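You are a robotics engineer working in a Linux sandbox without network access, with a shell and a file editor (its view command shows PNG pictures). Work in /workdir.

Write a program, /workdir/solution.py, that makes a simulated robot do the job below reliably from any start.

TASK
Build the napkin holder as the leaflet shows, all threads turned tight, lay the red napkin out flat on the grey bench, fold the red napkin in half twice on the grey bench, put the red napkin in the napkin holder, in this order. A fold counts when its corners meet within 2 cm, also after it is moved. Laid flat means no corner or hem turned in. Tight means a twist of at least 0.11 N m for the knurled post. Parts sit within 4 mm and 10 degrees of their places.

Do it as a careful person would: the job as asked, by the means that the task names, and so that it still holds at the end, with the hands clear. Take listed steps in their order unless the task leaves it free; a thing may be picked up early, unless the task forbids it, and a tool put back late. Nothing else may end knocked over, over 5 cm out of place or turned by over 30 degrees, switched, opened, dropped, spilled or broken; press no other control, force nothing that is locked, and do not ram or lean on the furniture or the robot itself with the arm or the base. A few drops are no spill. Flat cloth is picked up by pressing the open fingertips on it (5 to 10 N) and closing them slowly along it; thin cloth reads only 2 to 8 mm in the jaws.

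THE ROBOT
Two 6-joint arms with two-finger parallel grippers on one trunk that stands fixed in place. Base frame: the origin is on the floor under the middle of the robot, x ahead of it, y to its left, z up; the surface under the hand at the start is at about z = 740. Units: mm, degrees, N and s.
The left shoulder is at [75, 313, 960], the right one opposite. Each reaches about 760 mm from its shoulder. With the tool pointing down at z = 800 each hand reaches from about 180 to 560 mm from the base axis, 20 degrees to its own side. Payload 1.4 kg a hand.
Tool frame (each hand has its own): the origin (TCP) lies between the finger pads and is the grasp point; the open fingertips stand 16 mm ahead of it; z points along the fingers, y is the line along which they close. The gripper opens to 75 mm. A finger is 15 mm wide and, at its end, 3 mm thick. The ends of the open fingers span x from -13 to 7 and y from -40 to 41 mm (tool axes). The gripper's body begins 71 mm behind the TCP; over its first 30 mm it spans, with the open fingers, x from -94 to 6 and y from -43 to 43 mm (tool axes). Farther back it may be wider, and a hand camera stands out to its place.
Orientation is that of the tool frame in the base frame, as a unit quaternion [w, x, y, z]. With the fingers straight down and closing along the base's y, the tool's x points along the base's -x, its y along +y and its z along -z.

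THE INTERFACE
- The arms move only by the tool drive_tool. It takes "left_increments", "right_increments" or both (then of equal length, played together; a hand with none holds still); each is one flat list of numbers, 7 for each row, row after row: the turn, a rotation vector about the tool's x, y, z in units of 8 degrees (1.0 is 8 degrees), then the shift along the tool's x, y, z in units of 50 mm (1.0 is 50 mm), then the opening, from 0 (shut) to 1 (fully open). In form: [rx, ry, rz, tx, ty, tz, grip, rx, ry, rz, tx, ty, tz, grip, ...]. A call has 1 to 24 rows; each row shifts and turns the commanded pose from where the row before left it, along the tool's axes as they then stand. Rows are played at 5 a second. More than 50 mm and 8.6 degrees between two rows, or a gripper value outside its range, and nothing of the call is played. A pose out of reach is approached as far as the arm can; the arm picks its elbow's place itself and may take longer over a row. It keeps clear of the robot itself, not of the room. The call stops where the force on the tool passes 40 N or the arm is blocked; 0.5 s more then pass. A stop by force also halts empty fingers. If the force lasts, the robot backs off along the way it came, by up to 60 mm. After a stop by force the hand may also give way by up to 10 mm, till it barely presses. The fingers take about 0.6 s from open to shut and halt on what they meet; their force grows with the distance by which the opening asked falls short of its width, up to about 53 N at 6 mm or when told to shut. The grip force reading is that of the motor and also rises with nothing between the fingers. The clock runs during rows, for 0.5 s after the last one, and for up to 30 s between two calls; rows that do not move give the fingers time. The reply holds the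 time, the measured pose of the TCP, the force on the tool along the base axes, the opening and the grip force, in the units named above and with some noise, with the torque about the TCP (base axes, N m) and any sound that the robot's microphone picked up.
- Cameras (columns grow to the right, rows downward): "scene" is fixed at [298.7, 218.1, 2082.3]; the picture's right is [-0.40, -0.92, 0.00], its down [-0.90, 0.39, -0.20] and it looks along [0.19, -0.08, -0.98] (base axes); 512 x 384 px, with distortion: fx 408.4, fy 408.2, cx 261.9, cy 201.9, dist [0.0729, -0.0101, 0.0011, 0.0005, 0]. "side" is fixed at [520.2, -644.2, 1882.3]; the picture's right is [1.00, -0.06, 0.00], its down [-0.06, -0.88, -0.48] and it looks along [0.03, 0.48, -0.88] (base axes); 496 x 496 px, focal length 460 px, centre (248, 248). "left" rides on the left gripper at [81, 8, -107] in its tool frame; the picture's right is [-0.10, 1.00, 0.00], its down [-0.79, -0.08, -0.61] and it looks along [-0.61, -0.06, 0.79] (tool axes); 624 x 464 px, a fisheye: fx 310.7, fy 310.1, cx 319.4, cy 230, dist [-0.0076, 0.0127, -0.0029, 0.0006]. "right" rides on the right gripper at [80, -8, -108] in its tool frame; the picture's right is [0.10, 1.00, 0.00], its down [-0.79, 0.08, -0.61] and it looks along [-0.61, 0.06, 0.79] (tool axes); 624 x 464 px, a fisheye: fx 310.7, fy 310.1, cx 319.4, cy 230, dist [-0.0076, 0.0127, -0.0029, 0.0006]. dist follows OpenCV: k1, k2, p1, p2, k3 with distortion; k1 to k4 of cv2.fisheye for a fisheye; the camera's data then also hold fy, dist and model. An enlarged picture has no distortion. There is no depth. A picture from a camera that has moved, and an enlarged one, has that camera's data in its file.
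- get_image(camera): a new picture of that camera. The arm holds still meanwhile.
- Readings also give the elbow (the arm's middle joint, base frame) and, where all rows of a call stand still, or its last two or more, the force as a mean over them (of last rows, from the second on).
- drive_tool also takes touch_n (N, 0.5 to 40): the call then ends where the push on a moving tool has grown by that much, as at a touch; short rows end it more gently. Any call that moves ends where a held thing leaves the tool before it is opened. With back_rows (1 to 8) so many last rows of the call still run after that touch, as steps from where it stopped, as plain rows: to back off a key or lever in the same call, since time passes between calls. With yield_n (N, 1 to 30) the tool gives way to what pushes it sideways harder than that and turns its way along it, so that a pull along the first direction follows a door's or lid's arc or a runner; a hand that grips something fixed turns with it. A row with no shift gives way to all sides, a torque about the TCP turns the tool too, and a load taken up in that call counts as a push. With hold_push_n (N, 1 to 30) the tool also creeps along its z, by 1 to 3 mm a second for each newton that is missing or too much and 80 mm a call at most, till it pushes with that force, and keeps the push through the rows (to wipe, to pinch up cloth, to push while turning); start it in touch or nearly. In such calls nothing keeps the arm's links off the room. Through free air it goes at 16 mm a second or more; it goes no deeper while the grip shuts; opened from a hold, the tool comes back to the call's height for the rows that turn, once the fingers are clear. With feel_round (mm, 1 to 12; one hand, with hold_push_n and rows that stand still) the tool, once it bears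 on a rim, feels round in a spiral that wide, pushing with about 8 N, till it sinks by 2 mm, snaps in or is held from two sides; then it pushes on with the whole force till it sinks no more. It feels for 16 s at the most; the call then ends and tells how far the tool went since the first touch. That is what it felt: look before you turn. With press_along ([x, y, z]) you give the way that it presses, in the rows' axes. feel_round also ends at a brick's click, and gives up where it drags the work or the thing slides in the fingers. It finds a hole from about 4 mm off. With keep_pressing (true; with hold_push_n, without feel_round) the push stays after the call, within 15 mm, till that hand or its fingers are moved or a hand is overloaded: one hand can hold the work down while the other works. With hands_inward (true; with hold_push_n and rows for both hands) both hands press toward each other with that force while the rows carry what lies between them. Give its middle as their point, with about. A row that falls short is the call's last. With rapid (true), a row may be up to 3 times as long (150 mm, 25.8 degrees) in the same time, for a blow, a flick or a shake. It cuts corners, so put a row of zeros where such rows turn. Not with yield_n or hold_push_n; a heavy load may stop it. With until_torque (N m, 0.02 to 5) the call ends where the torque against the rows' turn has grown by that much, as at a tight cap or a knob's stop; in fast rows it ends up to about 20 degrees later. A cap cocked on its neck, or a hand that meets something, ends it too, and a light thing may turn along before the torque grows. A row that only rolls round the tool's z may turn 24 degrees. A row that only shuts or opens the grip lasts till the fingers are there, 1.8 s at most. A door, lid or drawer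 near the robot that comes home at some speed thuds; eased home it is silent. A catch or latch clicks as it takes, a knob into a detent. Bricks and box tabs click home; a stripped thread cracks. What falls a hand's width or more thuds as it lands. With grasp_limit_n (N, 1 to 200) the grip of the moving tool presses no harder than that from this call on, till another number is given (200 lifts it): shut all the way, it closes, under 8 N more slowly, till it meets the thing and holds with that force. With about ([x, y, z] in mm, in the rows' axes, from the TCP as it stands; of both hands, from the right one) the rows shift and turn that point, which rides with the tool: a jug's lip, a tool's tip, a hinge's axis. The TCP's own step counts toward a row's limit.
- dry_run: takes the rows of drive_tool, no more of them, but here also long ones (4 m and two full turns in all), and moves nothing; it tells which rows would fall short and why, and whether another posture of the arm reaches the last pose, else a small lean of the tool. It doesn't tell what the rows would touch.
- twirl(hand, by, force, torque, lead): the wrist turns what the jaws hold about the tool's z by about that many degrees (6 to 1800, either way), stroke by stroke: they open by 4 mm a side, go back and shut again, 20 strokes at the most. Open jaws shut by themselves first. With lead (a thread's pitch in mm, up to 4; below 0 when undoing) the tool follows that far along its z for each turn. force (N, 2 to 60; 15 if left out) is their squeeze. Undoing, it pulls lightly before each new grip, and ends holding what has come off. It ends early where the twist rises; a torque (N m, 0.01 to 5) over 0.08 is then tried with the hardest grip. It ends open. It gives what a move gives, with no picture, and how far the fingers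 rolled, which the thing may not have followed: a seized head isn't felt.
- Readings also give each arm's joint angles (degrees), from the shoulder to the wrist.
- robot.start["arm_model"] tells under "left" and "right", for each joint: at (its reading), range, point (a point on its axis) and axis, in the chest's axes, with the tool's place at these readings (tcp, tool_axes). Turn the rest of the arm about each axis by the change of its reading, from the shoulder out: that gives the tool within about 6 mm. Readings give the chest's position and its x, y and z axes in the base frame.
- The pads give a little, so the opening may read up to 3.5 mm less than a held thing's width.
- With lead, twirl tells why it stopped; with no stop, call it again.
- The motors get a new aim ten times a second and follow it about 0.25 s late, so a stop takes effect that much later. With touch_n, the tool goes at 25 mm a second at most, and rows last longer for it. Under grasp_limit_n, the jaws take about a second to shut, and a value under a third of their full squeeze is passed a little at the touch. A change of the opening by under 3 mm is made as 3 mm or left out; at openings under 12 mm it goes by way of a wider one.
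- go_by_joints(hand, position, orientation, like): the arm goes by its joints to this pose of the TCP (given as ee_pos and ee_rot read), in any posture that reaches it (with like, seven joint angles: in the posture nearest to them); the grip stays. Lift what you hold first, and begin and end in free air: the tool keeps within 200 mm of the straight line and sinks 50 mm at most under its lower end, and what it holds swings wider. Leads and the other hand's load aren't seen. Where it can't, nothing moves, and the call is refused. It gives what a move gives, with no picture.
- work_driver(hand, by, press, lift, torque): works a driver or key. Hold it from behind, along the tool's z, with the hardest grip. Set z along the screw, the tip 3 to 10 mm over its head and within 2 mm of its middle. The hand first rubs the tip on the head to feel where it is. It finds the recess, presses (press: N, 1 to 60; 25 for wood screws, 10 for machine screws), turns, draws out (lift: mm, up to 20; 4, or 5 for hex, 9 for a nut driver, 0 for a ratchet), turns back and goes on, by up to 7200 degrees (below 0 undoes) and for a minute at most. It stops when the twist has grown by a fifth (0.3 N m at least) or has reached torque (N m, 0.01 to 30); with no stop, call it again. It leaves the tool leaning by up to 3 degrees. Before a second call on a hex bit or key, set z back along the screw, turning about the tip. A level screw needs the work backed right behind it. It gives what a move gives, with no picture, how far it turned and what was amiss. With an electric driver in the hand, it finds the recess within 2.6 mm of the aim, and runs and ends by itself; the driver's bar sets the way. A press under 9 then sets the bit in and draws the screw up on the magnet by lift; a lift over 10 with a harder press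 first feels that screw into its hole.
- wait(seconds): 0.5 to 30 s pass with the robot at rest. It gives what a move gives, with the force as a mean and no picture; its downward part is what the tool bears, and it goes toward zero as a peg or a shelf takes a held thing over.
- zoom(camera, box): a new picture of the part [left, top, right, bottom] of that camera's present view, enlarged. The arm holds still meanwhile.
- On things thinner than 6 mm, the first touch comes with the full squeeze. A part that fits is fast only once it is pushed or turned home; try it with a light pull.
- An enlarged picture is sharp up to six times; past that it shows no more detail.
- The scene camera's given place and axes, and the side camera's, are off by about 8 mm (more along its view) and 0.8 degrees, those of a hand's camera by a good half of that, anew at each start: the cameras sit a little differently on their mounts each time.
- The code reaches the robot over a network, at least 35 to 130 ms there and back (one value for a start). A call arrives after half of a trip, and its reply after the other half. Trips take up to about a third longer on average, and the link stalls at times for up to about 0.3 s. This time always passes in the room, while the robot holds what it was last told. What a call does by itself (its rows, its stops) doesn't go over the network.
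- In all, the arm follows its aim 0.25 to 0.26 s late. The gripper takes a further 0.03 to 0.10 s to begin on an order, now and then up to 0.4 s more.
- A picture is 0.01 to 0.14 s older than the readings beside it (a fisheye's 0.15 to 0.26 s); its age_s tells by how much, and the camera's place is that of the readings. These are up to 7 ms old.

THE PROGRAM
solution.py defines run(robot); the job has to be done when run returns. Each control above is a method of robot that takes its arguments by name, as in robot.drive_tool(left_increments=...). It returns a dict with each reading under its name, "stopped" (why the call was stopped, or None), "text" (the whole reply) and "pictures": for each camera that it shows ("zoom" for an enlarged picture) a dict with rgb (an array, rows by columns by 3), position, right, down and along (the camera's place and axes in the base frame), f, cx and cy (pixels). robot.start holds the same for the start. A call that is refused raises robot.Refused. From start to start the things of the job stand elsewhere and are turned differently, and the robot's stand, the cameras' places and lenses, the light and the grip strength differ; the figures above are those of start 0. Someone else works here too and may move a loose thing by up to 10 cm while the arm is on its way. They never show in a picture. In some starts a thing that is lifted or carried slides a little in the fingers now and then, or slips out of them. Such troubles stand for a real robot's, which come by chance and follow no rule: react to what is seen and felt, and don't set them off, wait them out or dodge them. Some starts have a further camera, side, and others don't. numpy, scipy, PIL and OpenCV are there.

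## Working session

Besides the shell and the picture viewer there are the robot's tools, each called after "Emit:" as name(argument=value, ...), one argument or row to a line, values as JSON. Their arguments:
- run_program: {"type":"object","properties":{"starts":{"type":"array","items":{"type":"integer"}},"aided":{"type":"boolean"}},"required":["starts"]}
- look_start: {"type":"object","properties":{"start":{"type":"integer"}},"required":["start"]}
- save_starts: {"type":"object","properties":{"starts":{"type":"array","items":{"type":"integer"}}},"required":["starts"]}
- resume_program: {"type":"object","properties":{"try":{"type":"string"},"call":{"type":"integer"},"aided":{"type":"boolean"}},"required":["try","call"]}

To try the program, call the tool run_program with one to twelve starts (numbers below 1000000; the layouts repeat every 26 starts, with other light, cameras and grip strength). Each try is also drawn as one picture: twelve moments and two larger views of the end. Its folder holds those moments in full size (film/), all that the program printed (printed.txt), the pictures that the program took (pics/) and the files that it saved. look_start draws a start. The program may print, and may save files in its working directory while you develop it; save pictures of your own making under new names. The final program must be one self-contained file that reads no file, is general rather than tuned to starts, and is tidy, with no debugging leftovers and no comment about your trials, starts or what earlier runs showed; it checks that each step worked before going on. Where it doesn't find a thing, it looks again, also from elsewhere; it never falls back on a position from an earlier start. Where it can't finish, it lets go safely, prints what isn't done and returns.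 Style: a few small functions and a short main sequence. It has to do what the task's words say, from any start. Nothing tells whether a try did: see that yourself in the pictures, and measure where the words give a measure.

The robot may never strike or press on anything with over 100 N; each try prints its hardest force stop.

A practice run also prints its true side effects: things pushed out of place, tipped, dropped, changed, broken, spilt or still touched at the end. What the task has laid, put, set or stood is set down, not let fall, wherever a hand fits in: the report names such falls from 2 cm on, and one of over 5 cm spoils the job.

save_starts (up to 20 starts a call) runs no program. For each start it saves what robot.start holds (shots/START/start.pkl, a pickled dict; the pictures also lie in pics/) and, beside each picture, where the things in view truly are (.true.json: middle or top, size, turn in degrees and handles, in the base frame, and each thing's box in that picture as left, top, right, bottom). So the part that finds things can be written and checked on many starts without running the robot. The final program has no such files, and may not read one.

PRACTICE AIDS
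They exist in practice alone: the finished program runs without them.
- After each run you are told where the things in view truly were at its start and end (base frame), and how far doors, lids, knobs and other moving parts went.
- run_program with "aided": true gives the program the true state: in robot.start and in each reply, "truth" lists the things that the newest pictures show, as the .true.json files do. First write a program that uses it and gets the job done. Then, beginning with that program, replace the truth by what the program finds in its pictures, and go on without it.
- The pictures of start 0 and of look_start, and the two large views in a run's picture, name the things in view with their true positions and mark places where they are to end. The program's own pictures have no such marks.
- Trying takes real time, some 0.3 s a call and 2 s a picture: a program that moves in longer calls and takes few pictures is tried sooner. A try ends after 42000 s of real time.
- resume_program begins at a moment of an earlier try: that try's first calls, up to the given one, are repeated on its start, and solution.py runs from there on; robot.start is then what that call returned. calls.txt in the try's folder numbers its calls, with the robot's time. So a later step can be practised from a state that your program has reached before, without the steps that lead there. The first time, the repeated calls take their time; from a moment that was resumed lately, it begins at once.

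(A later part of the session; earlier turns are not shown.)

```bash
cd /workdir; sed -n 1,360p src/f_assemble.py
```

```text
# ---------------------------------------------------------------- taking parts and passing them on

LOOK_BACK = 70.0
RUN_IN = (0.0, 12.0, 30.0, LOOK_BACK)
MEETING_PLACES = box((340, 410), (-50, 30, 110), (870, 920))
ALL_ATTITUDES = attitudes(range(0, 106, 15))
SCREW_SQUEEZE, TIGHT = 36.0, 0.19  # N, and N m


def backed(tools, by):
    return tools @ shift(z=-by)


def seat_margins(room, part, grips):
    """For each turn of a part and each of some grips, the margin of reach and room at its seat."""
    hand, kind = room.rig.right, part.kind
    tools = (room.holder @ part.seat @ kind.turns)[:, None] @ grips
    slack = np.minimum(hand.slack(tools), hand.slack(moved(tools, 45 * Z)))
    gaps = room.clearance(hand, tools, kind.widths[0] + 12, [part], other=False, load=False)
    return np.minimum(slack, 3 * gaps.reshape(slack.shape))


def seating_grips(room, part):
    """The numbers of the grips with which the right hand can seat a part, and how good each is."""
    grips = part.kind.grips[:part.kind.last]
    margins = seat_margins(room, part, grips).max(0)
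    numbers = np.flatnonzero(margins > min(4, margins.max() - 6))
    askew = 40 * (1 + grips[:, 2, 2]) + 25 * np.abs(grips[:, 2, 1] - 0.13) + np.abs(grips[:, 1, 3]) / 5
    return numbers, (np.minimum(margins, 8) - askew)[numbers]


def gaps_beside(kind, grasp, width, numbers):
    """For some grips, the least gap to a hand that holds the part, while the one comes in and the other goes."""
    grips, taken = grasp @ kind.grips[numbers], kind.widths[0]
    moments = [(backed(grips, b), taken + 12, width) for b in RUN_IN] + [(grips, taken, width)]
    moments += [(shift(z=b) @ grips, taken, width + 10) for b in (0, 15, 40)]
    return np.min([ball_gap(place_balls(tools, hand_balls(theirs)), hand_balls(mine)) for tools, theirs, mine in moments], 0)


def plan_meeting(room, giver, part, grasp, width, numbers, merits):
    """The best (score, giver's pose, taker's grip) for passing a part on."""
    taker, kind = room.rig.other(giver), part.kind
    gaps = gaps_beside(kind, grasp, width, numbers)
    wide = gaps > np.clip(gaps.max() - 2, -2, 4)
    numbers, merits = numbers[wide], (merits + np.minimum(gaps, 9) + 0.6 * np.minimum(gaps, 18) - 12)[wide]
    best = (-np.inf, None, None)
    tools = (np.array([pose(p) for p in MEETING_PLACES])[:, None] @ ALL_ATTITUDES).reshape(-1, 4, 4) @ pose(-carry(grasp, kind.middle))
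    own = np.minimum(giver.slack(tools), giver.slack(backed(tools, 50)))
    tools, own = tools[own > 7][::2], own[own > 7][::2]
    theirs = (tools @ grasp)[:, None] @ kind.grips[numbers]
    slack = np.minimum(own[:, None], np.minimum(taker.slack(theirs), taker.slack(backed(theirs, LOOK_BACK))))
    downward = -(theirs @ taker.mount)[..., 2, 2]
    scores = np.where(slack > 4, np.minimum(slack, 14) + merits + 8 * downward + room.whims(slack.shape), -np.inf)
    for i, k in zip(*np.unravel_index(np.argsort(-scores, None)[:400:5], scores.shape)):
        if scores[i, k] <= best[0]:
            break
        mine, look = arm_balls(giver, tools[i], width), backed(theirs[i, k], LOOK_BACK)
        big = mine[mine[:, 3] > 15]
        gap = min(ball_gap(balls[balls[:, 3] > 15], big) for balls in (arm_balls(taker, t, JAW_SPAN) for t in (theirs[i, k], look)))
        gap = min(gap, ball_gap(place_balls(backed(look, 50), hand_balls(JAW_SPAN)), big) - 20)
        gap = min(gap, room.clearance(giver, [tools[i], backed(tools[i], 50)], other=False, load=False).min() - 10,
                  room.clearance(taker, [theirs[i, k], look], JAW_SPAN, [part], other=False).min() - 10)
        middle = carry(tools[i] @ grasp, kind.middle)
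        behind = middle + np.outer(np.arange(30, 330, 25), unit(middle - at(look @ taker.mount)))
        backdrop = min(ball_gap(np.c_[behind, np.zeros(len(behind))], big), *(block.distance(behind).min() for block in TRUNK))
        score = scores[i, k] + min(gap - 12, 0) + 0.3 * min(backdrop - 30, 0)
        if gap > 2 and score > best[0]:
            best = (score, tools[i], numbers[k])
    return best


def pick_margins(room, hand, part, without=()):
    """For each of a part's grips, the margin of reach and room where the part lies, and the opening to come with."""
    kind = part.kind
    tools = part.pose @ kind.grips
    slack = np.minimum(hand.slack(tools) - 2, np.minimum(hand.slack(backed(tools, LOOK_BACK)), hand.slack(moved(tools, 50 * Z))))
    margins, openings = np.full(len(tools), -np.inf), kind.widths + 14
    for width, spare in itertools.product(set(kind.widths), (14, 8)):
        some = np.flatnonzero((kind.widths == width) & (slack > 1) & (tools[:, 2, 2] < -0.3))
        moments = [(0, 0), (0, width)] + [(b, width + (spare if b < LOOK_BACK else 30)) for b in RUN_IN]
        gaps = np.min([room.clearance(hand, backed(tools[some], b), opening, [part, *without], other=False) - 0.1 * b for b, opening in moments], 0)
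        margin = np.minimum(np.minimum(0.7 * slack[some], 2 * gaps + 4), 6) - (14 - spare) / 3 - 2 * (kind.depths[some] > 11)
        openings[some] = np.where(margin > margins[some], width + spare, openings[some])
        margins[some] = np.maximum(margin, margins[some])
    return margins, openings


def choose_pick(room, hand, part, wanted):
    """The best (score, grip, opening) for picking a part up, so that it can go on to one of the wanted grips of the right hand."""
    kind, (numbers, merits) = part.kind, wanted
    margins, openings = pick_margins(room, hand, part)
    scores = np.where(margins > -2 - 2 * room.mishaps, margins - 2 * (part.pose @ kind.grips)[:, 2, 2] - 4 * part.misses + room.whims(len(margins)) / 3, -np.inf)
    if norm(at(hand.aim) - part.middle) < 150:
        scores -= np.array([apart(hand.aim, t) for t in backed(part.pose @ kind.grips, LOOK_BACK)]) @ (1 / 40, 1 / 12)
    best, tried = (-np.inf, None, None), 0
    for n in np.argsort(-scores):
        if scores[n] <= best[0] or tried == 12:
            break
        score = scores[n] - 9 * (hand is room.rig.left or n not in numbers)
        if hand is room.rig.left and gaps_beside(kind, inv(kind.grips[n]), kind.widths[n], numbers).max() > 6:
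            tried += 1
            score += np.clip(plan_meeting(room, hand, part, inv(kind.grips[n]), kind.widths[n], numbers, merits)[0] / 4 + 2, 0, 9)
        if score > best[0]:
            best = (score, n, openings[n])
    return best


def run_in(hand, tool, opening):
    """Go the last of the way to a grip along the fingers."""
    hand.go(backed(tool, 28), opening=opening)
    hand.settle(backed(tool, 28), 1.5, 3)
    hand.go(hand.aim @ shift(z=26), 9)
    hand.settle(tool, 0.8, 4)


def close_on(room, hand, part, number, opening):
    tool, width = part.pose @ part.kind.grips[number], part.kind.widths[number]
    run_in(hand, tool, opening)
    if apart(hand.pose, tool)[0] > 7 or not width - 5 < hand.jaws(0) < width + 3:
        hand.jaws(opening)
        hand.go(backed(tool, LOOK_BACK))
        part.misses += norm(part.kind.grips[:, :3, 3] - at(part.kind.grips[number])) < 7
        raise Mishap(f"the {hand.name} hand missed a {part.kind.name}")
    grasp, part.on_board = inv(hand.pose) @ part.pose, False
    hand.part, hand.grip, hand.grasp = part, number, shift(y=-carry(grasp, at(part.kind.grips[number]))[1]) @ grasp


def lift_out(room, hand, part, in_stands):
    """Lift a gripped part, and return the way. One that lies under something is drawn out sideways; one in stands is rocked so as not to jam."""
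    ways = [[70 * Z]]
    if abs(part.pose[2, 2]) < 0.6:
        ways += [[5 * Z, 5 * Z + far * turn(Z, a)[:3, 0], 70 * Z + far * turn(Z, a)[:3, 0]] for far in (15, 35, 60) for a in range(0, 360, 30)]

    def path(way):
        stops = [hand.aim] + [moved(hand.aim, by) for by in way]
        return [p for a, b in zip(stops, stops[1:]) for p in hand.line(b, 9, a)]

    def merit(way):
        poses = np.array(path(way))
        gaps = room.clearance(hand, moved(poses, 3 * Z), hand.width, other=False)
        return np.minimum(gaps - 2.5, 0).sum() + np.minimum(hand.slack(poses), 0).sum() - 0.1 * len(poses)

    poses = [hand.aim] + path(max(ways, key=merit))
    rocking = [moved(hand.aim, 1.8 * i * Z) @ turn(Y, 2.5 * np.sin(i * np.pi / 2)) for i in range(1, 17)]
    hand.follow(rocking + poses[4:] if in_stands else poses[1:])
    return poses


def swung(rail, view):
    """The pose of a held rail, which may have swung round its bar and slid along it between the fingers."""
    light = np.log(cv2.GaussianBlur(view.rgb.astype(np.float32), (0, 0), 1).mean(-1) + 20)
    backdrop, hand = cv2.morphologyEx(light, cv2.MORPH_CLOSE, disc(17)), np.zeros(light.shape, np.uint8)
    for solid in gripper(view.width):
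        cv2.fillConvexPoly(hand, cv2.convexHull(np.int32(view.project(carry(view.tool, solid.points)))), 1)
    thin = (np.clip(2 * (backdrop - light), 0, 1) - 0.5) * np.clip(2 * (backdrop - np.median(light[hand > 0])) - 0.7, 0, 1) * (hand == 0)
    wire = np.concatenate([np.linspace(a, b, int(norm(b - a)), endpoint=False) for a, b in zip(WIRE, WIRE[1:])])

    def changed(swing, slide):
        return rail.pose @ shift(0, slide, 56) @ turn(Y, swing) @ shift(z=-56)

    def merit(change):
        cells = view.project(carry(changed(*change), wire))
        cells = cells[view.inside(cells)]
        column, row = cells[np.unique(cells // 7 @ (1, 1000), return_index=True)[1]].round().astype(int).T
        return thin[row, column].sum() - min(abs(change[0]) / 7, 2.5) - abs(change[1]) / 16

    return changed(*max(itertools.product(range(-135, 136, 3), range(-30, 31, 2)), key=merit))


def check_grasp(room, hand):
    """See how the part sits in the fingers; tells whether that is about as it was taken."""
    part = hand.part
    if hand.width < 1:
        hand.part = None
        raise Mishap(f"a {part.kind.name} slipped out of the {hand.name} hand")
    view, best = hand.picture(), 0.0
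    if part.kind is RAIL:
        part.pose = swung(part, view)
        hand.grasp = inv(hand.pose) @ part.pose
    for mm in (2, 7):
        share, found = match(room, part, enlarge(room, view, part, 2 * mm + 3), (mm, 0.5, mm), (3, 2.5 * mm, 3), hand.pose)
        best = max(best, share)
        if share > 0.62:
            part.pose, hand.grasp = found, inv(hand.pose) @ found
            break
    return best > 0.38


def grounded(room, part, view):
    """A part's pose, slid along the line of sight to the height at which it must lie or stand."""
    resting = room.board @ part.stand if part.on_board else bedded(room, part.kind, part.pose)
    ray = part.middle - at(view.pose)
    return moved(part.pose, ray * np.clip(carry(resting, part.kind.middle)[2] - part.middle[2], -3, 3) / min(ray[2], -0.6 * norm(ray)))


def look_closely(room, part, view):
    """The pose of a part that a hand is about to take; None if it lies elsewhere nearby, where it is then noted."""
    share, board = sight_board(room, view) if part.on_board else (0, None)
    last = part.pose
    for part.pose, mm in ([(board @ part.stand, 6)] if share > 0.7 else []) + [(last, 6), (last, 14)]:
        if measure(room, part, view, (mm, mm, mm / 2), 8):
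            return grounded(room, part, view)
    require(not part.on_board and spot(room, part, view, view), f"a {part.kind.name} is not where it was")


def take(room, hand, part, number, opening):
    """Grip a part and lift it; see that it comes up, and that the parts board does not."""
    in_stands = part.on_board and part.kind is RAIL
    close_on(room, hand, part, number, opening)
    way = lift_out(room, hand, part, in_stands)
    if not check_grasp(room, hand) or (in_stands and sight_board(room, hand.picture())[0] < 0.66):
        hand.follow(way[::-1])
        release(room, hand)
        raise Mishap(f"a {part.kind.name} does not come up as it should")


def pick_up(room, part):
    """Take a loose part with the hand that can best."""
    wanted, seen = seating_grips(room, part), None
    for _ in range(4):
        if seen is None:
            hand = max(room.rig.hands, key=lambda h: choose_pick(room, h, part, wanted)[0] + 1.5 * room.whims(None))
            park(room, room.rig.other(hand))
        score, number, opening = choose_pick(room, hand, part, wanted)
        print("   pick", hand.name, score, number, opening)
        require(number is not None, f"no hand can get at a {part.kind.name}")
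        look = backed(part.pose @ part.kind.grips[number], LOOK_BACK)
        if seen is not None and np.all(np.array(apart(look, hand.pose)) < (25, 17)):
            part.pose = seen
            return take(room, hand, part, number, opening)
        travel(room, hand, look, opening + 16)
        seen = look_closely(room, part, hand.picture())
        if not part.on_board and part.pose[2, 2] < 0.9:
            part.pose = bedded(room, part.kind, part.pose)
    raise Mishap(f"a {part.kind.name} does not lie still")


def first_to_take(room, part):
    """The part itself, or a rail that stands so close over it that the fingers do not get at it."""
    def margin(*without):
        return max(pick_margins(room, hand, part, without)[0].max() for hand in room.rig.hands)

    rails = [p for p in room.parts if p.kind is RAIL and p.on_board and part.kind is POST]
    if rails and (now := margin()) < min(room.mishaps, 4) - 1:
        return max([(now + 3, part)] + [(margin(rail), rail) for rail in rails], key=lambda option: option[0])[1]
    return part


def release(room, hand, spare=10.0):
    hand.part = None
    hand.jaws(hand.width + spare, grasp_limit_n=200)
    hand.go(backed(hand.aim, 45))


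def put_down(room, hand):
    """Lay the held part on an open spot of the bench, toward the left hand's side, and see how it has come to lie."""
    part = hand.part
    balls = np.r_[hand_balls(hand.width + 10), place_balls(hand.grasp, part.balls)]
    tools = ATTITUDES.copy()
    tools[:, :2, 3] = -(tools @ hand.grasp @ pose(part.kind.middle))[:, :2, 3]
    tools[:, 2, 3] = BENCH_Z + 3 - (place_balls(tools, balls) @ [0, 0, 1, -1]).min(1)
    heights = (tools @ hand.grasp @ pose(part.kind.middle))[:, 2, 3]
    spots = box(range(240, 561, 40), range(-440, 481, 40), (0,))
    tools = np.concatenate([moved(tools[heights < heights.min() + 6], spot) for spot in spots[within(spots, room.bench, BENCH_SIZE / 2 - 70)]])
    tools = tools[np.minimum(hand.slack(tools), hand.slack(backed(tools, 45))) > 4]
    points = place_balls(tools @ hand.grasp, part.balls[::3])[..., :3]
    free = np.min([block.distance(points) for block in TRUNK + room.obstacles([part])[len(room.fixtures()):]], (0, 2))
    for tool in tools[np.argsort(norm(tools[:, :2, 3] - (380, 200)) / 12 - np.minimum(free, 55) + room.whims(len(tools)))[:600]]:
        if room.clearance(hand, moved(tool, 12 * Z), hand.width + 10, other=False)[0] > 12:
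            park(room, room.rig.other(hand))
            travel(room, hand, moved(tool, 30 * Z))
            hand.settle(tool, 1.5)
            release(room, hand)
            return search(room, part)
    raise Mishap(f"there is no room to put a {part.kind.name} down")


def pass_on(room, part):
    """Give a part from the left hand to the right, in a grip that can seat it."""
    giver, taker = room.rig.hands
    score, tool, number = plan_meeting(room, giver, part, giver.grasp, giver.width, *seating_grips(room, part))
    print("   meeting", score, number)
    if tool is None:
        return put_down(room, giver)
    park(room, taker)
    travel(room, giver, tool)
    require(check_grasp(room, giver), f"a {part.kind.name} has shifted in the left hand")
    opening = part.kind.widths[number] + 12
    travel(room, taker, backed(part.pose @ part.kind.grips[number], LOOK_BACK), opening + 20)
    giver.part = None
    try:
        if giver.width < 1 or not measure(room, part, taker.picture(), 6, 1.5):
            raise Mishap(f"the right hand does not see the {part.kind.name}")
        close_on(room, taker, part, number, opening)
        if giver.jaws(giver.width + 10) < giver.opening - 4:
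            giver.jaws(0)
            release(room, taker)
            raise Mishap("the fingers of the two hands are in each other's way")
    except Mishap:
        giver.part = part
        raise
    giver.go(backed(giver.aim, 50))
    park(room, giver)


# ---------------------------------------------------------------- seating the parts

def sight_holder(room, view, hiding=(), reaches=NEAR_SEARCH):
    """The holder's pose as a hand's camera sees it, and that sight."""
    camera, holder = [view.tool, view.hand.mount], Unknown(room.holder, (reaches[0] / 3,) * 2 + (2,), (0.5, 0.5, reaches[0] / 10))
    hiding = own_hand(view, camera) + [([holder, p.seat], p.kind.solids) for p in room.parts if p.fast] + list(hiding)
    sight = Sight(view, camera, [holder], HOLDER, hiding)
    share = fit([sight], [holder], reaches)
    trace(sight, f"holder {share:.2f}")
    if share < 0.55:
        raise Mishap("the holder is not where it was")
    place_holder(room, holder.value)
    return holder, sight


def watch(room, part, seat):
    """Bring the left hand's camera to see a seat from the side, which the right hand's sees from above."""
    left, right = room.rig.hands
    point = carry(seat, (0, 0, 30))
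    tools = lookouts(room, left, point, (330, 400, 480, 580, 700), 815)
    gazes, ranges = gaze_of(left, tools, point), norm((tools @ left.mount)[:, :3, 3] - point)
    sideways = 1 if part.kind is POST else np.minimum(np.abs(gazes @ seat[:3, 0]), 0.75)
    merits = sideways - np.abs(gazes[:, 2] + 0.4) - ranges / 600 - np.abs(left.joints(tools) - left.joints(left.aim)).sum(1) / 3000
    best, seated = tools[np.argsort(-merits)[:180:15]], seat @ inv(right.grasp)
    gaps = [min(gap_to_partner(left, tool), arms_apart({left: tool, right: seated}), 40) for tool in best]
    for tool in best[np.argsort(np.negative(gaps), kind="stable")[:4]]:
        with contextlib.suppress(Mishap):
            return travel(room, left, tool, JAW_SPAN)


def sight_seat(room, part):
    """Correct the pose of a part that is held at its seat; returns the seat's pose as seen with it. A plate may have slid far along its length."""
    (left, hand), kind = room.rig.hands, part.kind
    view, side = hand.picture(), left.picture()
    part.pose = swung(part, view) if kind is RAIL else part.pose
    middle = pose(part.middle, hand.pose)
    place, lookout = Unknown(middle, (3, 0.5, 3), (3, 3, 3)), Unknown(side.tool, 8, 1.5)
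    body = [place, inv(middle) @ part.pose]
    holder, above = sight_holder(room, view, [(body, kind.solids)])
    beside = Sight(side, [lookout, left.mount], [holder], HOLDER, above.screens + own_hand(side, [lookout]))
    sights, own = [], []
    for whole in [above] + [beside] * (fit([beside], [lookout], NEAR_SEARCH) > 0.55):
        near = room.rig.zoom(whole.view, np.r_[outskirts(part, 6), carry(room.holder @ part.seat, box((-20, 20), (-20, 20), (0,)))], 104)
        sights += [whole, Sight(near, whole.camera, [holder], HOLDER[:2] + (RIMS if kind is RAIL else HOLDER[2:] + STUDS), whole.screens)]
        own.append(Sight(near, whole.camera, body, kind.solids, own_hand(view, above.camera) + own_hand(whole.view, whole.camera) + [([holder], HOLDER[1:])]))
    fits = []
    for slide in (0, 10, -10):
        place.guess, place.step = moved(middle, slide * part.pose[:3, 1]), np.zeros(6)
        fit(sights + own, [holder, place, lookout], (30, 20, 14, 10, 7, 5, 3, 2))
        trace(sights[1::2] + own, f"seat {np.round([s.matched() / max(20, s.expected) for s in sights + own], 2)}")
        fits.append((sum(s.matched() for s in own) / max(20, sum(s.expected for s in own)), resolve(body), holder.value))
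        if kind is not PLATE or fits[-1][0] > 0.82:
            break
```

```bash
cd /workdir; sed -n 360,680p src/f_assemble.py
```

```text
            break
    share, found, base = fits[-1 if fits[-1][0] > 0.82 else 0]
    if share > 0.5:
        hand.grasp = inv(hand.pose) @ found
    part.pose = hand.pose @ hand.grasp
    seat = min(base @ part.seat @ kind.turns, key=lambda seat: apart(seat, part.pose)[1])
    print("   seen", untwist(inv(seat) @ part.pose), truth_at(room, part, seat))
    return seat


def held_well(hand):
    """Whether the part sits in the fingers about as one of the grips for seating it has it."""
    kind = hand.part.kind
    return hand.grip < kind.last and np.all(np.array(apart(inv(hand.grasp), kind.grips[hand.grip])) < (16, 18))


def over_seat(room, part):
    """Bring the held part close over its seat; returns the seat's pose as the hand sees it."""
    hand, kind = room.rig.right, part.kind
    tools = room.holder @ part.seat @ kind.turns @ inv(hand.grasp)
    slack = seat_margins(room, part, inv(hand.grasp)[None])[:, 0]
    if kind is POST:
        first = strokes(hand, room.holder @ part.seat)[1]
        liking = -np.array([apart(tool, first)[1] for tool in tools]) / 10
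    else:
        liking = unit(at(room.holder) - at(room.holder @ part.seat)) @ -tools[:, :3, 0].T
    seat = room.holder @ part.seat @ kind.turns[np.argmax(np.minimum(slack, 6) + liking)]
    aloft = np.array([moved(seat @ inv(hand.grasp), height * Z) for height in (64, 55, 46)])
    travel(room, hand, aloft[np.argmax(np.minimum(hand.slack(aloft), 1))])
    require(check_grasp(room, hand), f"a {kind.name} has shifted in the right hand")
    watch(room, part, seat)
    for height in (kind.mouth + 18, kind.mouth + 6):
        seat = hover(room, part, seat, height)
    return seat


def hover(room, part, seat, height):
    """Hold a part at a height over its seat, and look at both."""
    hand = room.rig.right
    require(hand.width > 1 and held_well(hand), f"a {part.kind.name} has shifted in the right hand")
    hand.go(moved(seat @ inv(hand.grasp), height * Z), 15)
    hand.settle(moved(seat @ inv(hand.grasp), height * Z))
    return sight_seat(room, part)


def probes(kind):
    """Changes to a seat's pose at which to try a part, in turn."""
    ring = [pose(radius * turn(Z, a)[:3, 0]) for radius in (1.8, 3.5) for a in range(0, 360, 60)]
    turned = [shift(y=end) @ turn(Z, angle) @ shift(y=-end) for angle in (1, -1) for end in (SOCKET_Y, -SOCKET_Y)]
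    along = [shift(y=y) for y in (3, -3, 6, -6, 9, -9, 12, -12)]
    return [np.eye(4)] * 2 + {POST: ring, RAIL: turned + along[:2] + ring[:6], PLATE: along[:4] + ring[:6:3] + along[4:]}[kind]


def push_in(room, part, seat, depth):
    """Lower the held part into its seat, trying round about till its foot gets down to `depth`; returns the aim that holds it there."""
    hand, kind = room.rig.right, part.kind
    tries, heights = probes(kind), {}
    for fresh in range(len(tries)):
        limit = np.clip(max(heights.values(), default=0) - 6, depth, depth + 3 * (kind is not RAIL))
        number = min(heights, key=heights.get) if depth <= min(heights.values(), default=limit) < limit else fresh
        above = moved(seat @ tries[number] @ inv(hand.grasp), (kind.mouth + 2.5) * Z)
        hand.go(above)
        hand.settle(above, 0.5)
        down = moved(hand.aim, -(kind.mouth + 1) * Z)
        hand.follow(hand.line(down, 4) + [hand.pushing(down, -3 * Z, at(hand.grasp))] * 2)
        heights[number] = part.pose[2, 3] - seat[2, 3] + FLEX * max(0, hand.force[2])
        print("   push", kind.name, number, untwist(inv(seat) @ part.pose), hand.force, round(heights[number], 1), truth_of(room, part))
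        centred = moved(down, (at(seat @ tries[number]) - at(part.pose)) * [0.7, 0.7, 0])
        if "snap" in room.rig.heard or (heights[number] < limit and (kind is POST or stands_in(room, part))):
            return centred
        hand.go(moved(down, (kind.mouth + 7) * Z))
        if kind is RAIL or heights[number] < limit or fresh % 3 == 0:
            seat = hover(room, part, seat, kind.mouth + 6)
    hand.go(moved(above, 40 * Z))
    raise Mishap(f"a {kind.name} does not go into its seat")


def stands_in(room, part):
    """Whether the foot of the held part is seen in its seat, and not beside it."""
    seat = sight_seat(room, part)
    ends = box((0,), np.array((-0.5, 0.5)) * np.ptp(part.kind.points[:, 1]), (0,))
    off = carry(inv(seat) @ part.pose, ends) - ends
    print("   stands", off.ravel())
    return norm(off[:, :2]).max() < 6


def strokes(hand, seat):
    """The longest run of poses in which the hand can roll round the head of a post on its seat."""
    rolls = np.array([seat @ shift(z=54) @ DOWN @ turn(Z, a) for a in np.arange(0, 720, 7.5)])
    good = (hand.slack(rolls) > 2) & (np.abs(hand.joints(rolls)[:, 5]) < 100)
    runs = [list(run) for ok, run in itertools.groupby(range(len(rolls)), good.__getitem__) if ok]
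    return rolls[max(runs, key=len, default=[])[:24]]


def screw_on(room, part, seat):
    """Turn a post down its stud till the jaws slip round its head; their squeeze limits the torque."""
    hand, head = room.rig.right, part.kind.widths[0]
    down = push_in(room, part, seat, 7.5)
    stroke = strokes(hand, seat)
    hand.go(down)
    park(room, room.rig.left)
    hand.part, turned, tight = None, 0, False
    while not tight and turned < 2400:
        now = np.argmin([apart(hand.aim, t)[1] for t in stroke])
        if turned == 0 and now < len(stroke) - 4 and apart(hand.aim, stroke[now])[1] < 10:
            hand.follow(stroke[now:])
            turned, now = 7.5 * (len(stroke) - now), len(stroke) - 1
        hand.jaws(head + 11)
        if apart(hand.aim, stroke[now])[1] < 10:
            hand.follow([*stroke[now::-3], stroke[0]], rapid=True)
        else:
            travel(room, hand, stroke[0])
        hand.settle(stroke[0], 1.0, 3)
        if hand.jaws(0, grasp_limit_n=SCREW_SQUEEZE if turned < 1200 else 200) < head - 5:
            raise Mishap("a post came off its stud")
        hand.follow([stroke[1], stroke[2], stroke[2]])
        lag = hand.joints(hand.aim)[5] - hand.joints(hand.pose)[5]
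        tight = (room.rig.reply["right_moment"][2] + JOINT_STIFFNESS[5] * (lag - 0.5)) / 2 > TIGHT
        print("   stroke", turned, round(lag, 2), room.rig.reply["right_moment"][2], untwist(inv(stroke[2]) @ hand.pose)[:3])
        if tight:
            hand.follow([stroke[3]] * 2)
        else:
            hand.follow(stroke[3:], until_torque=0.2)
        turned += apart(stroke[0], hand.pose)[1]
    release(room, hand)
    if not tight:
        raise Failed("a post does not get tight")
    return True


def click_in(room, part, seat):
    """Press a rail down, rocking it a little, till it snaps in."""
    hand = room.rig.right
    down = push_in(room, part, seat, 6.0)
    for force in range(8, 61, 6):
        slid = at(part.pose) - at(seat) + FLEX * hand.force[2] * Z
        if "snap" in room.rig.heard or hand.force[2] > 32 or slid[2] < -8 or norm(slid[:2]) > 12:
            break
        rocking = [moved(down, 2.5 * turn(Z, a)[:3, 0]) for a in (0, 90, 180, 270)] + [down] * 2
        hand.follow([hand.pushing(p, -force * Z, at(hand.grasp)) for p in rocking])
        print("   press", force, untwist(inv(seat) @ part.pose), hand.force, room.rig.heard)
    if "snap" not in room.rig.heard:
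        hand.follow(hand.line(down, 20) + hand.line(moved(down, 50 * Z), 10, down))
        raise Mishap("a rail does not snap in")
    hand.go(moved(down, -2 * Z), 20)
    release(room, hand)
    return True


def slot_in(room, part, seat):
    """Stand the name plate in its slot; tells whether it is seen to sit right once the fingers are open."""
    hand, middle = room.rig.right, part.kind.middle
    hand.go(push_in(room, part, seat, 6.0))
    hand.jaws(hand.width + 10)
    off = inv(sight_seat(room, part)) @ part.pose
    release(room, hand, 0)
    return norm(carry(off, middle) - middle) < 4 and abs(off[2, 1]) < np.sin(np.radians(5))


# ---------------------------------------------------------------- building the holder

LANE = 435.0


def workable(room, holder, spare):
    """Whether the right hand reaches all the empty seats of the holder at this pose, with some mm to spare."""
    hand = room.rig.right
    holder = moved(holder, spare * unit((at(holder) - shoulder(hand.side)) * [1, 1, 0]))
    for part in room.parts:
        if part.kind is POST and not part.fast:
            if len(strokes(hand, holder @ part.seat)) < 8:
                return False
        elif not part.fast:
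            tools = ((holder @ part.seat @ part.kind.turns)[:, None] @ part.kind.grips[:part.kind.last]).reshape(-1, 4, 4)
            good = (np.minimum(hand.slack(tools), hand.slack(moved(tools, 45 * Z))) > 3) & (tools[:, 2, 2] < -0.7)
            if not np.any(good & (trunk_gap(hand, tools, hand_balls(16)) > 5)):
                return False
    return True


def lane(room, holder):
    """The width of bench that is left for the napkin between the holder and the board."""
    return carry(inv(room.bench) @ room.board, BOARD[0].points)[:, 1].min() - carry(inv(room.bench) @ holder, HOLDER[0].points)[:, 1].max()


def roomy(room, holder):
    """From 0 to 3, how well a pose of the holder suits the building, and leaves room for the napkin."""
    return workable(room, holder, 22) * (1 + np.digitize(lane(room, holder), (LANE - 20, LANE + 20)))


def dragged(holder, socket, by):
    """Where the holder ends when one of its sockets is dragged a little way."""
    point, lever = carry(holder, socket), holder[:3, :3] @ socket
    swing = np.degrees(np.cross(lever, by)[2] / (lever[:2] @ lever[:2] + 170 ** 2))
    return pose(point + by) @ turn(Z, swing) @ pose(-point) @ holder


def stands_free(room, holder):
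    """Whether the holder at this pose is on the bench, and has come too near to nothing."""
    rims = [carry(place, box(*[np.linspace(-HOLDER_HALF, HOLDER_HALF, 7)] * 2, (8,))) for place in (holder, room.holder)]
    things = [(block, -10) for block in room.heap] + [(block, 5) for block in [*room.clutter, Block(room.board, (*BOARD_HALF, 99))]]
    return within(rims[0], room.bench, BENCH_SIZE / 2 + 25).all() and all(
        block.distance(rims[0]).min() > min(least, block.distance(rims[1]).min()) for block, least in things)


def socket_grips(room, socket):
    """The free grips on a socket, in the holder's frame and the best first. A rail has to stand between the fingers."""
    hand, tools = room.rig.right, room.holder @ pose(socket) @ attitudes((0, 15, 30)) @ shift(z=-16)
    tools = tools[np.minimum(hand.slack(tools), hand.slack(backed(tools, LOOK_BACK))) > 4]
    grips = inv(room.holder) @ (tools[room.clearance(hand, tools, 32, other=False) > 1] if len(tools) else tools)
    if any(part.fast and part.kind is RAIL for part in room.parts):
        grips = grips[np.abs(grips[:, 0, 1]) > 0.99]
    return grips[np.argsort(10 * grips[:, 2, 2] - grips[:, :3, 0] @ unit(socket))]


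def plan_drag(room, rating, least):
    """The shortest of the drags that bring the holder to a best rated pose: a socket grip, and the holder's poses on the way."""
    hand, best = room.rig.right, (0, None, None)
    drags = [(socket, grips, turn(Z, way)[:3, 0], [room.holder]) for socket in box((-SOCKET_X, SOCKET_X), (-SOCKET_Y, SOCKET_Y), (HOLDER_TOP + 4,))
             for grips in [socket_grips(room, socket)] if len(grips) for way in range(0, 360, 20)]
    for socket, grips, way, path in sorted(drags, key=lambda drag: drag[2][0]) * 22:
        holder = dragged(path[-1], socket, 15 * way)
        if best[0] < 3 and stands_free(room, holder):
            path.append(holder)
            tools = np.array(path)[:, None] @ grips
            good = np.minimum(hand.slack(tools[::-3]).min(0), hand.slack(backed(tools[-1], 75))) > 4
            if good.any():
                best = max(best, (rating(room, holder), grips[good.argmax()], np.array(path)), key=lambda drag: drag[0])
    require(best[0] > least, "the holder cannot be brought to a better place")
    return best[1:]


def drag_holder(room, rating=roomy, least=0.0):
    """Pull the holder along by one of its sockets; returns whether the hand got a hold of that."""
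    hand = room.rig.right
    grip, path = plan_drag(room, rating, least)
    print("   drag", at(grip), at(path[0]), heading(path[0, :3, 0]), at(path[-1]), heading(path[-1, :3, 0]))
    travel(room, hand, backed(room.holder @ grip, LOOK_BACK), 50)
    run_in(hand, sight_holder(room, hand.picture())[0].value @ grip, 32)
    held = 11 < hand.jaws(0) < 20
    if held:
        for goal in [*path[1:], path[-1]] @ inv(path[0]) @ hand.pose:
            hand.go(hand.corrected(goal, 0.9, 70), 12)
        place_holder(room, hand.pose @ inv(grip))
        hand.go(hand.pose)
    release(room, hand, 16)
    hand.go(backed(hand.aim, 30), opening=50)
    print("   dragged", held, at(room.holder), heading(room.holder[:3, 0]))
    sight_holder(room, hand.picture(), reaches=WIDE_SEARCH)
    print("   sighted", at(room.holder), heading(room.holder[:3, 0]))
    return held


def fit_step(room, part):
    """Take the next step with a part, from whichever hand has it."""
    left, right = room.rig.hands
    if not workable(room, room.holder, -4 if right.part or left.part else 4):
        if right.part:
            put_down(room, right)
        drag_holder(room)
    elif not left.part and not right.part:
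        pick_up(room, first_to_take(room, part))
    elif part not in (left.part, right.part):
        put_down(room, left if left.part else right)
    elif left.part:
        pass_on(room, part)
    elif not held_well(right):
        put_down(room, right)
    else:
        room.rig.heard = ""
        part.fast = {POST: screw_on, RAIL: click_in, PLATE: slot_in}[part.kind](room, part, over_seat(room, part))
        place_holder(room, room.holder)
    return part.fast


def find_again(room, part):
    """Look anew at the bench and at the part; a held one that gives trouble is laid down, to be taken afresh."""
    relocate(room)
    for hand in room.rig.hands:
        if hand.part and check_grasp(room, hand) and room.mishaps % 3:
            return
        if hand.part:
            return put_down(room, hand)
    search(room, part)


def persist(room, what, step, recover, most=10):
    """Take steps till one has a result, and return that; after a mishap, recover first."""
    room.mishaps, amiss = 0, False
    for _ in range(3 * most):
        try:
            if amiss:
                recover()
            amiss = False
            result = step()
            if result:
                return result
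        except Mishap as mishap:
            print(f"Trying again: {mishap}.")
            room.mishaps, amiss = room.mishaps + 1, True
        if room.mishaps > most:
            break
        checkpoint(room, what)
    if amiss:
        recover()
    raise Failed(f"I could not {what}")


def build_holder(room):
    """Fit the parts in the leaflet's order."""
    list_parts(room)
    for part in room.parts[:2]:
        persist(room, "find both posts", lambda: search(room, part) or True, lambda: relocate(room), 3)
    if lane(room, room.holder) < LANE:
        persist(room, "make room", lambda: drag_holder(room), lambda: relocate(room))
    for part in room.parts:
        persist(room, f"fit a {part.kind.name}", lambda: fit_step(room, part), lambda: find_again(room, part))
```

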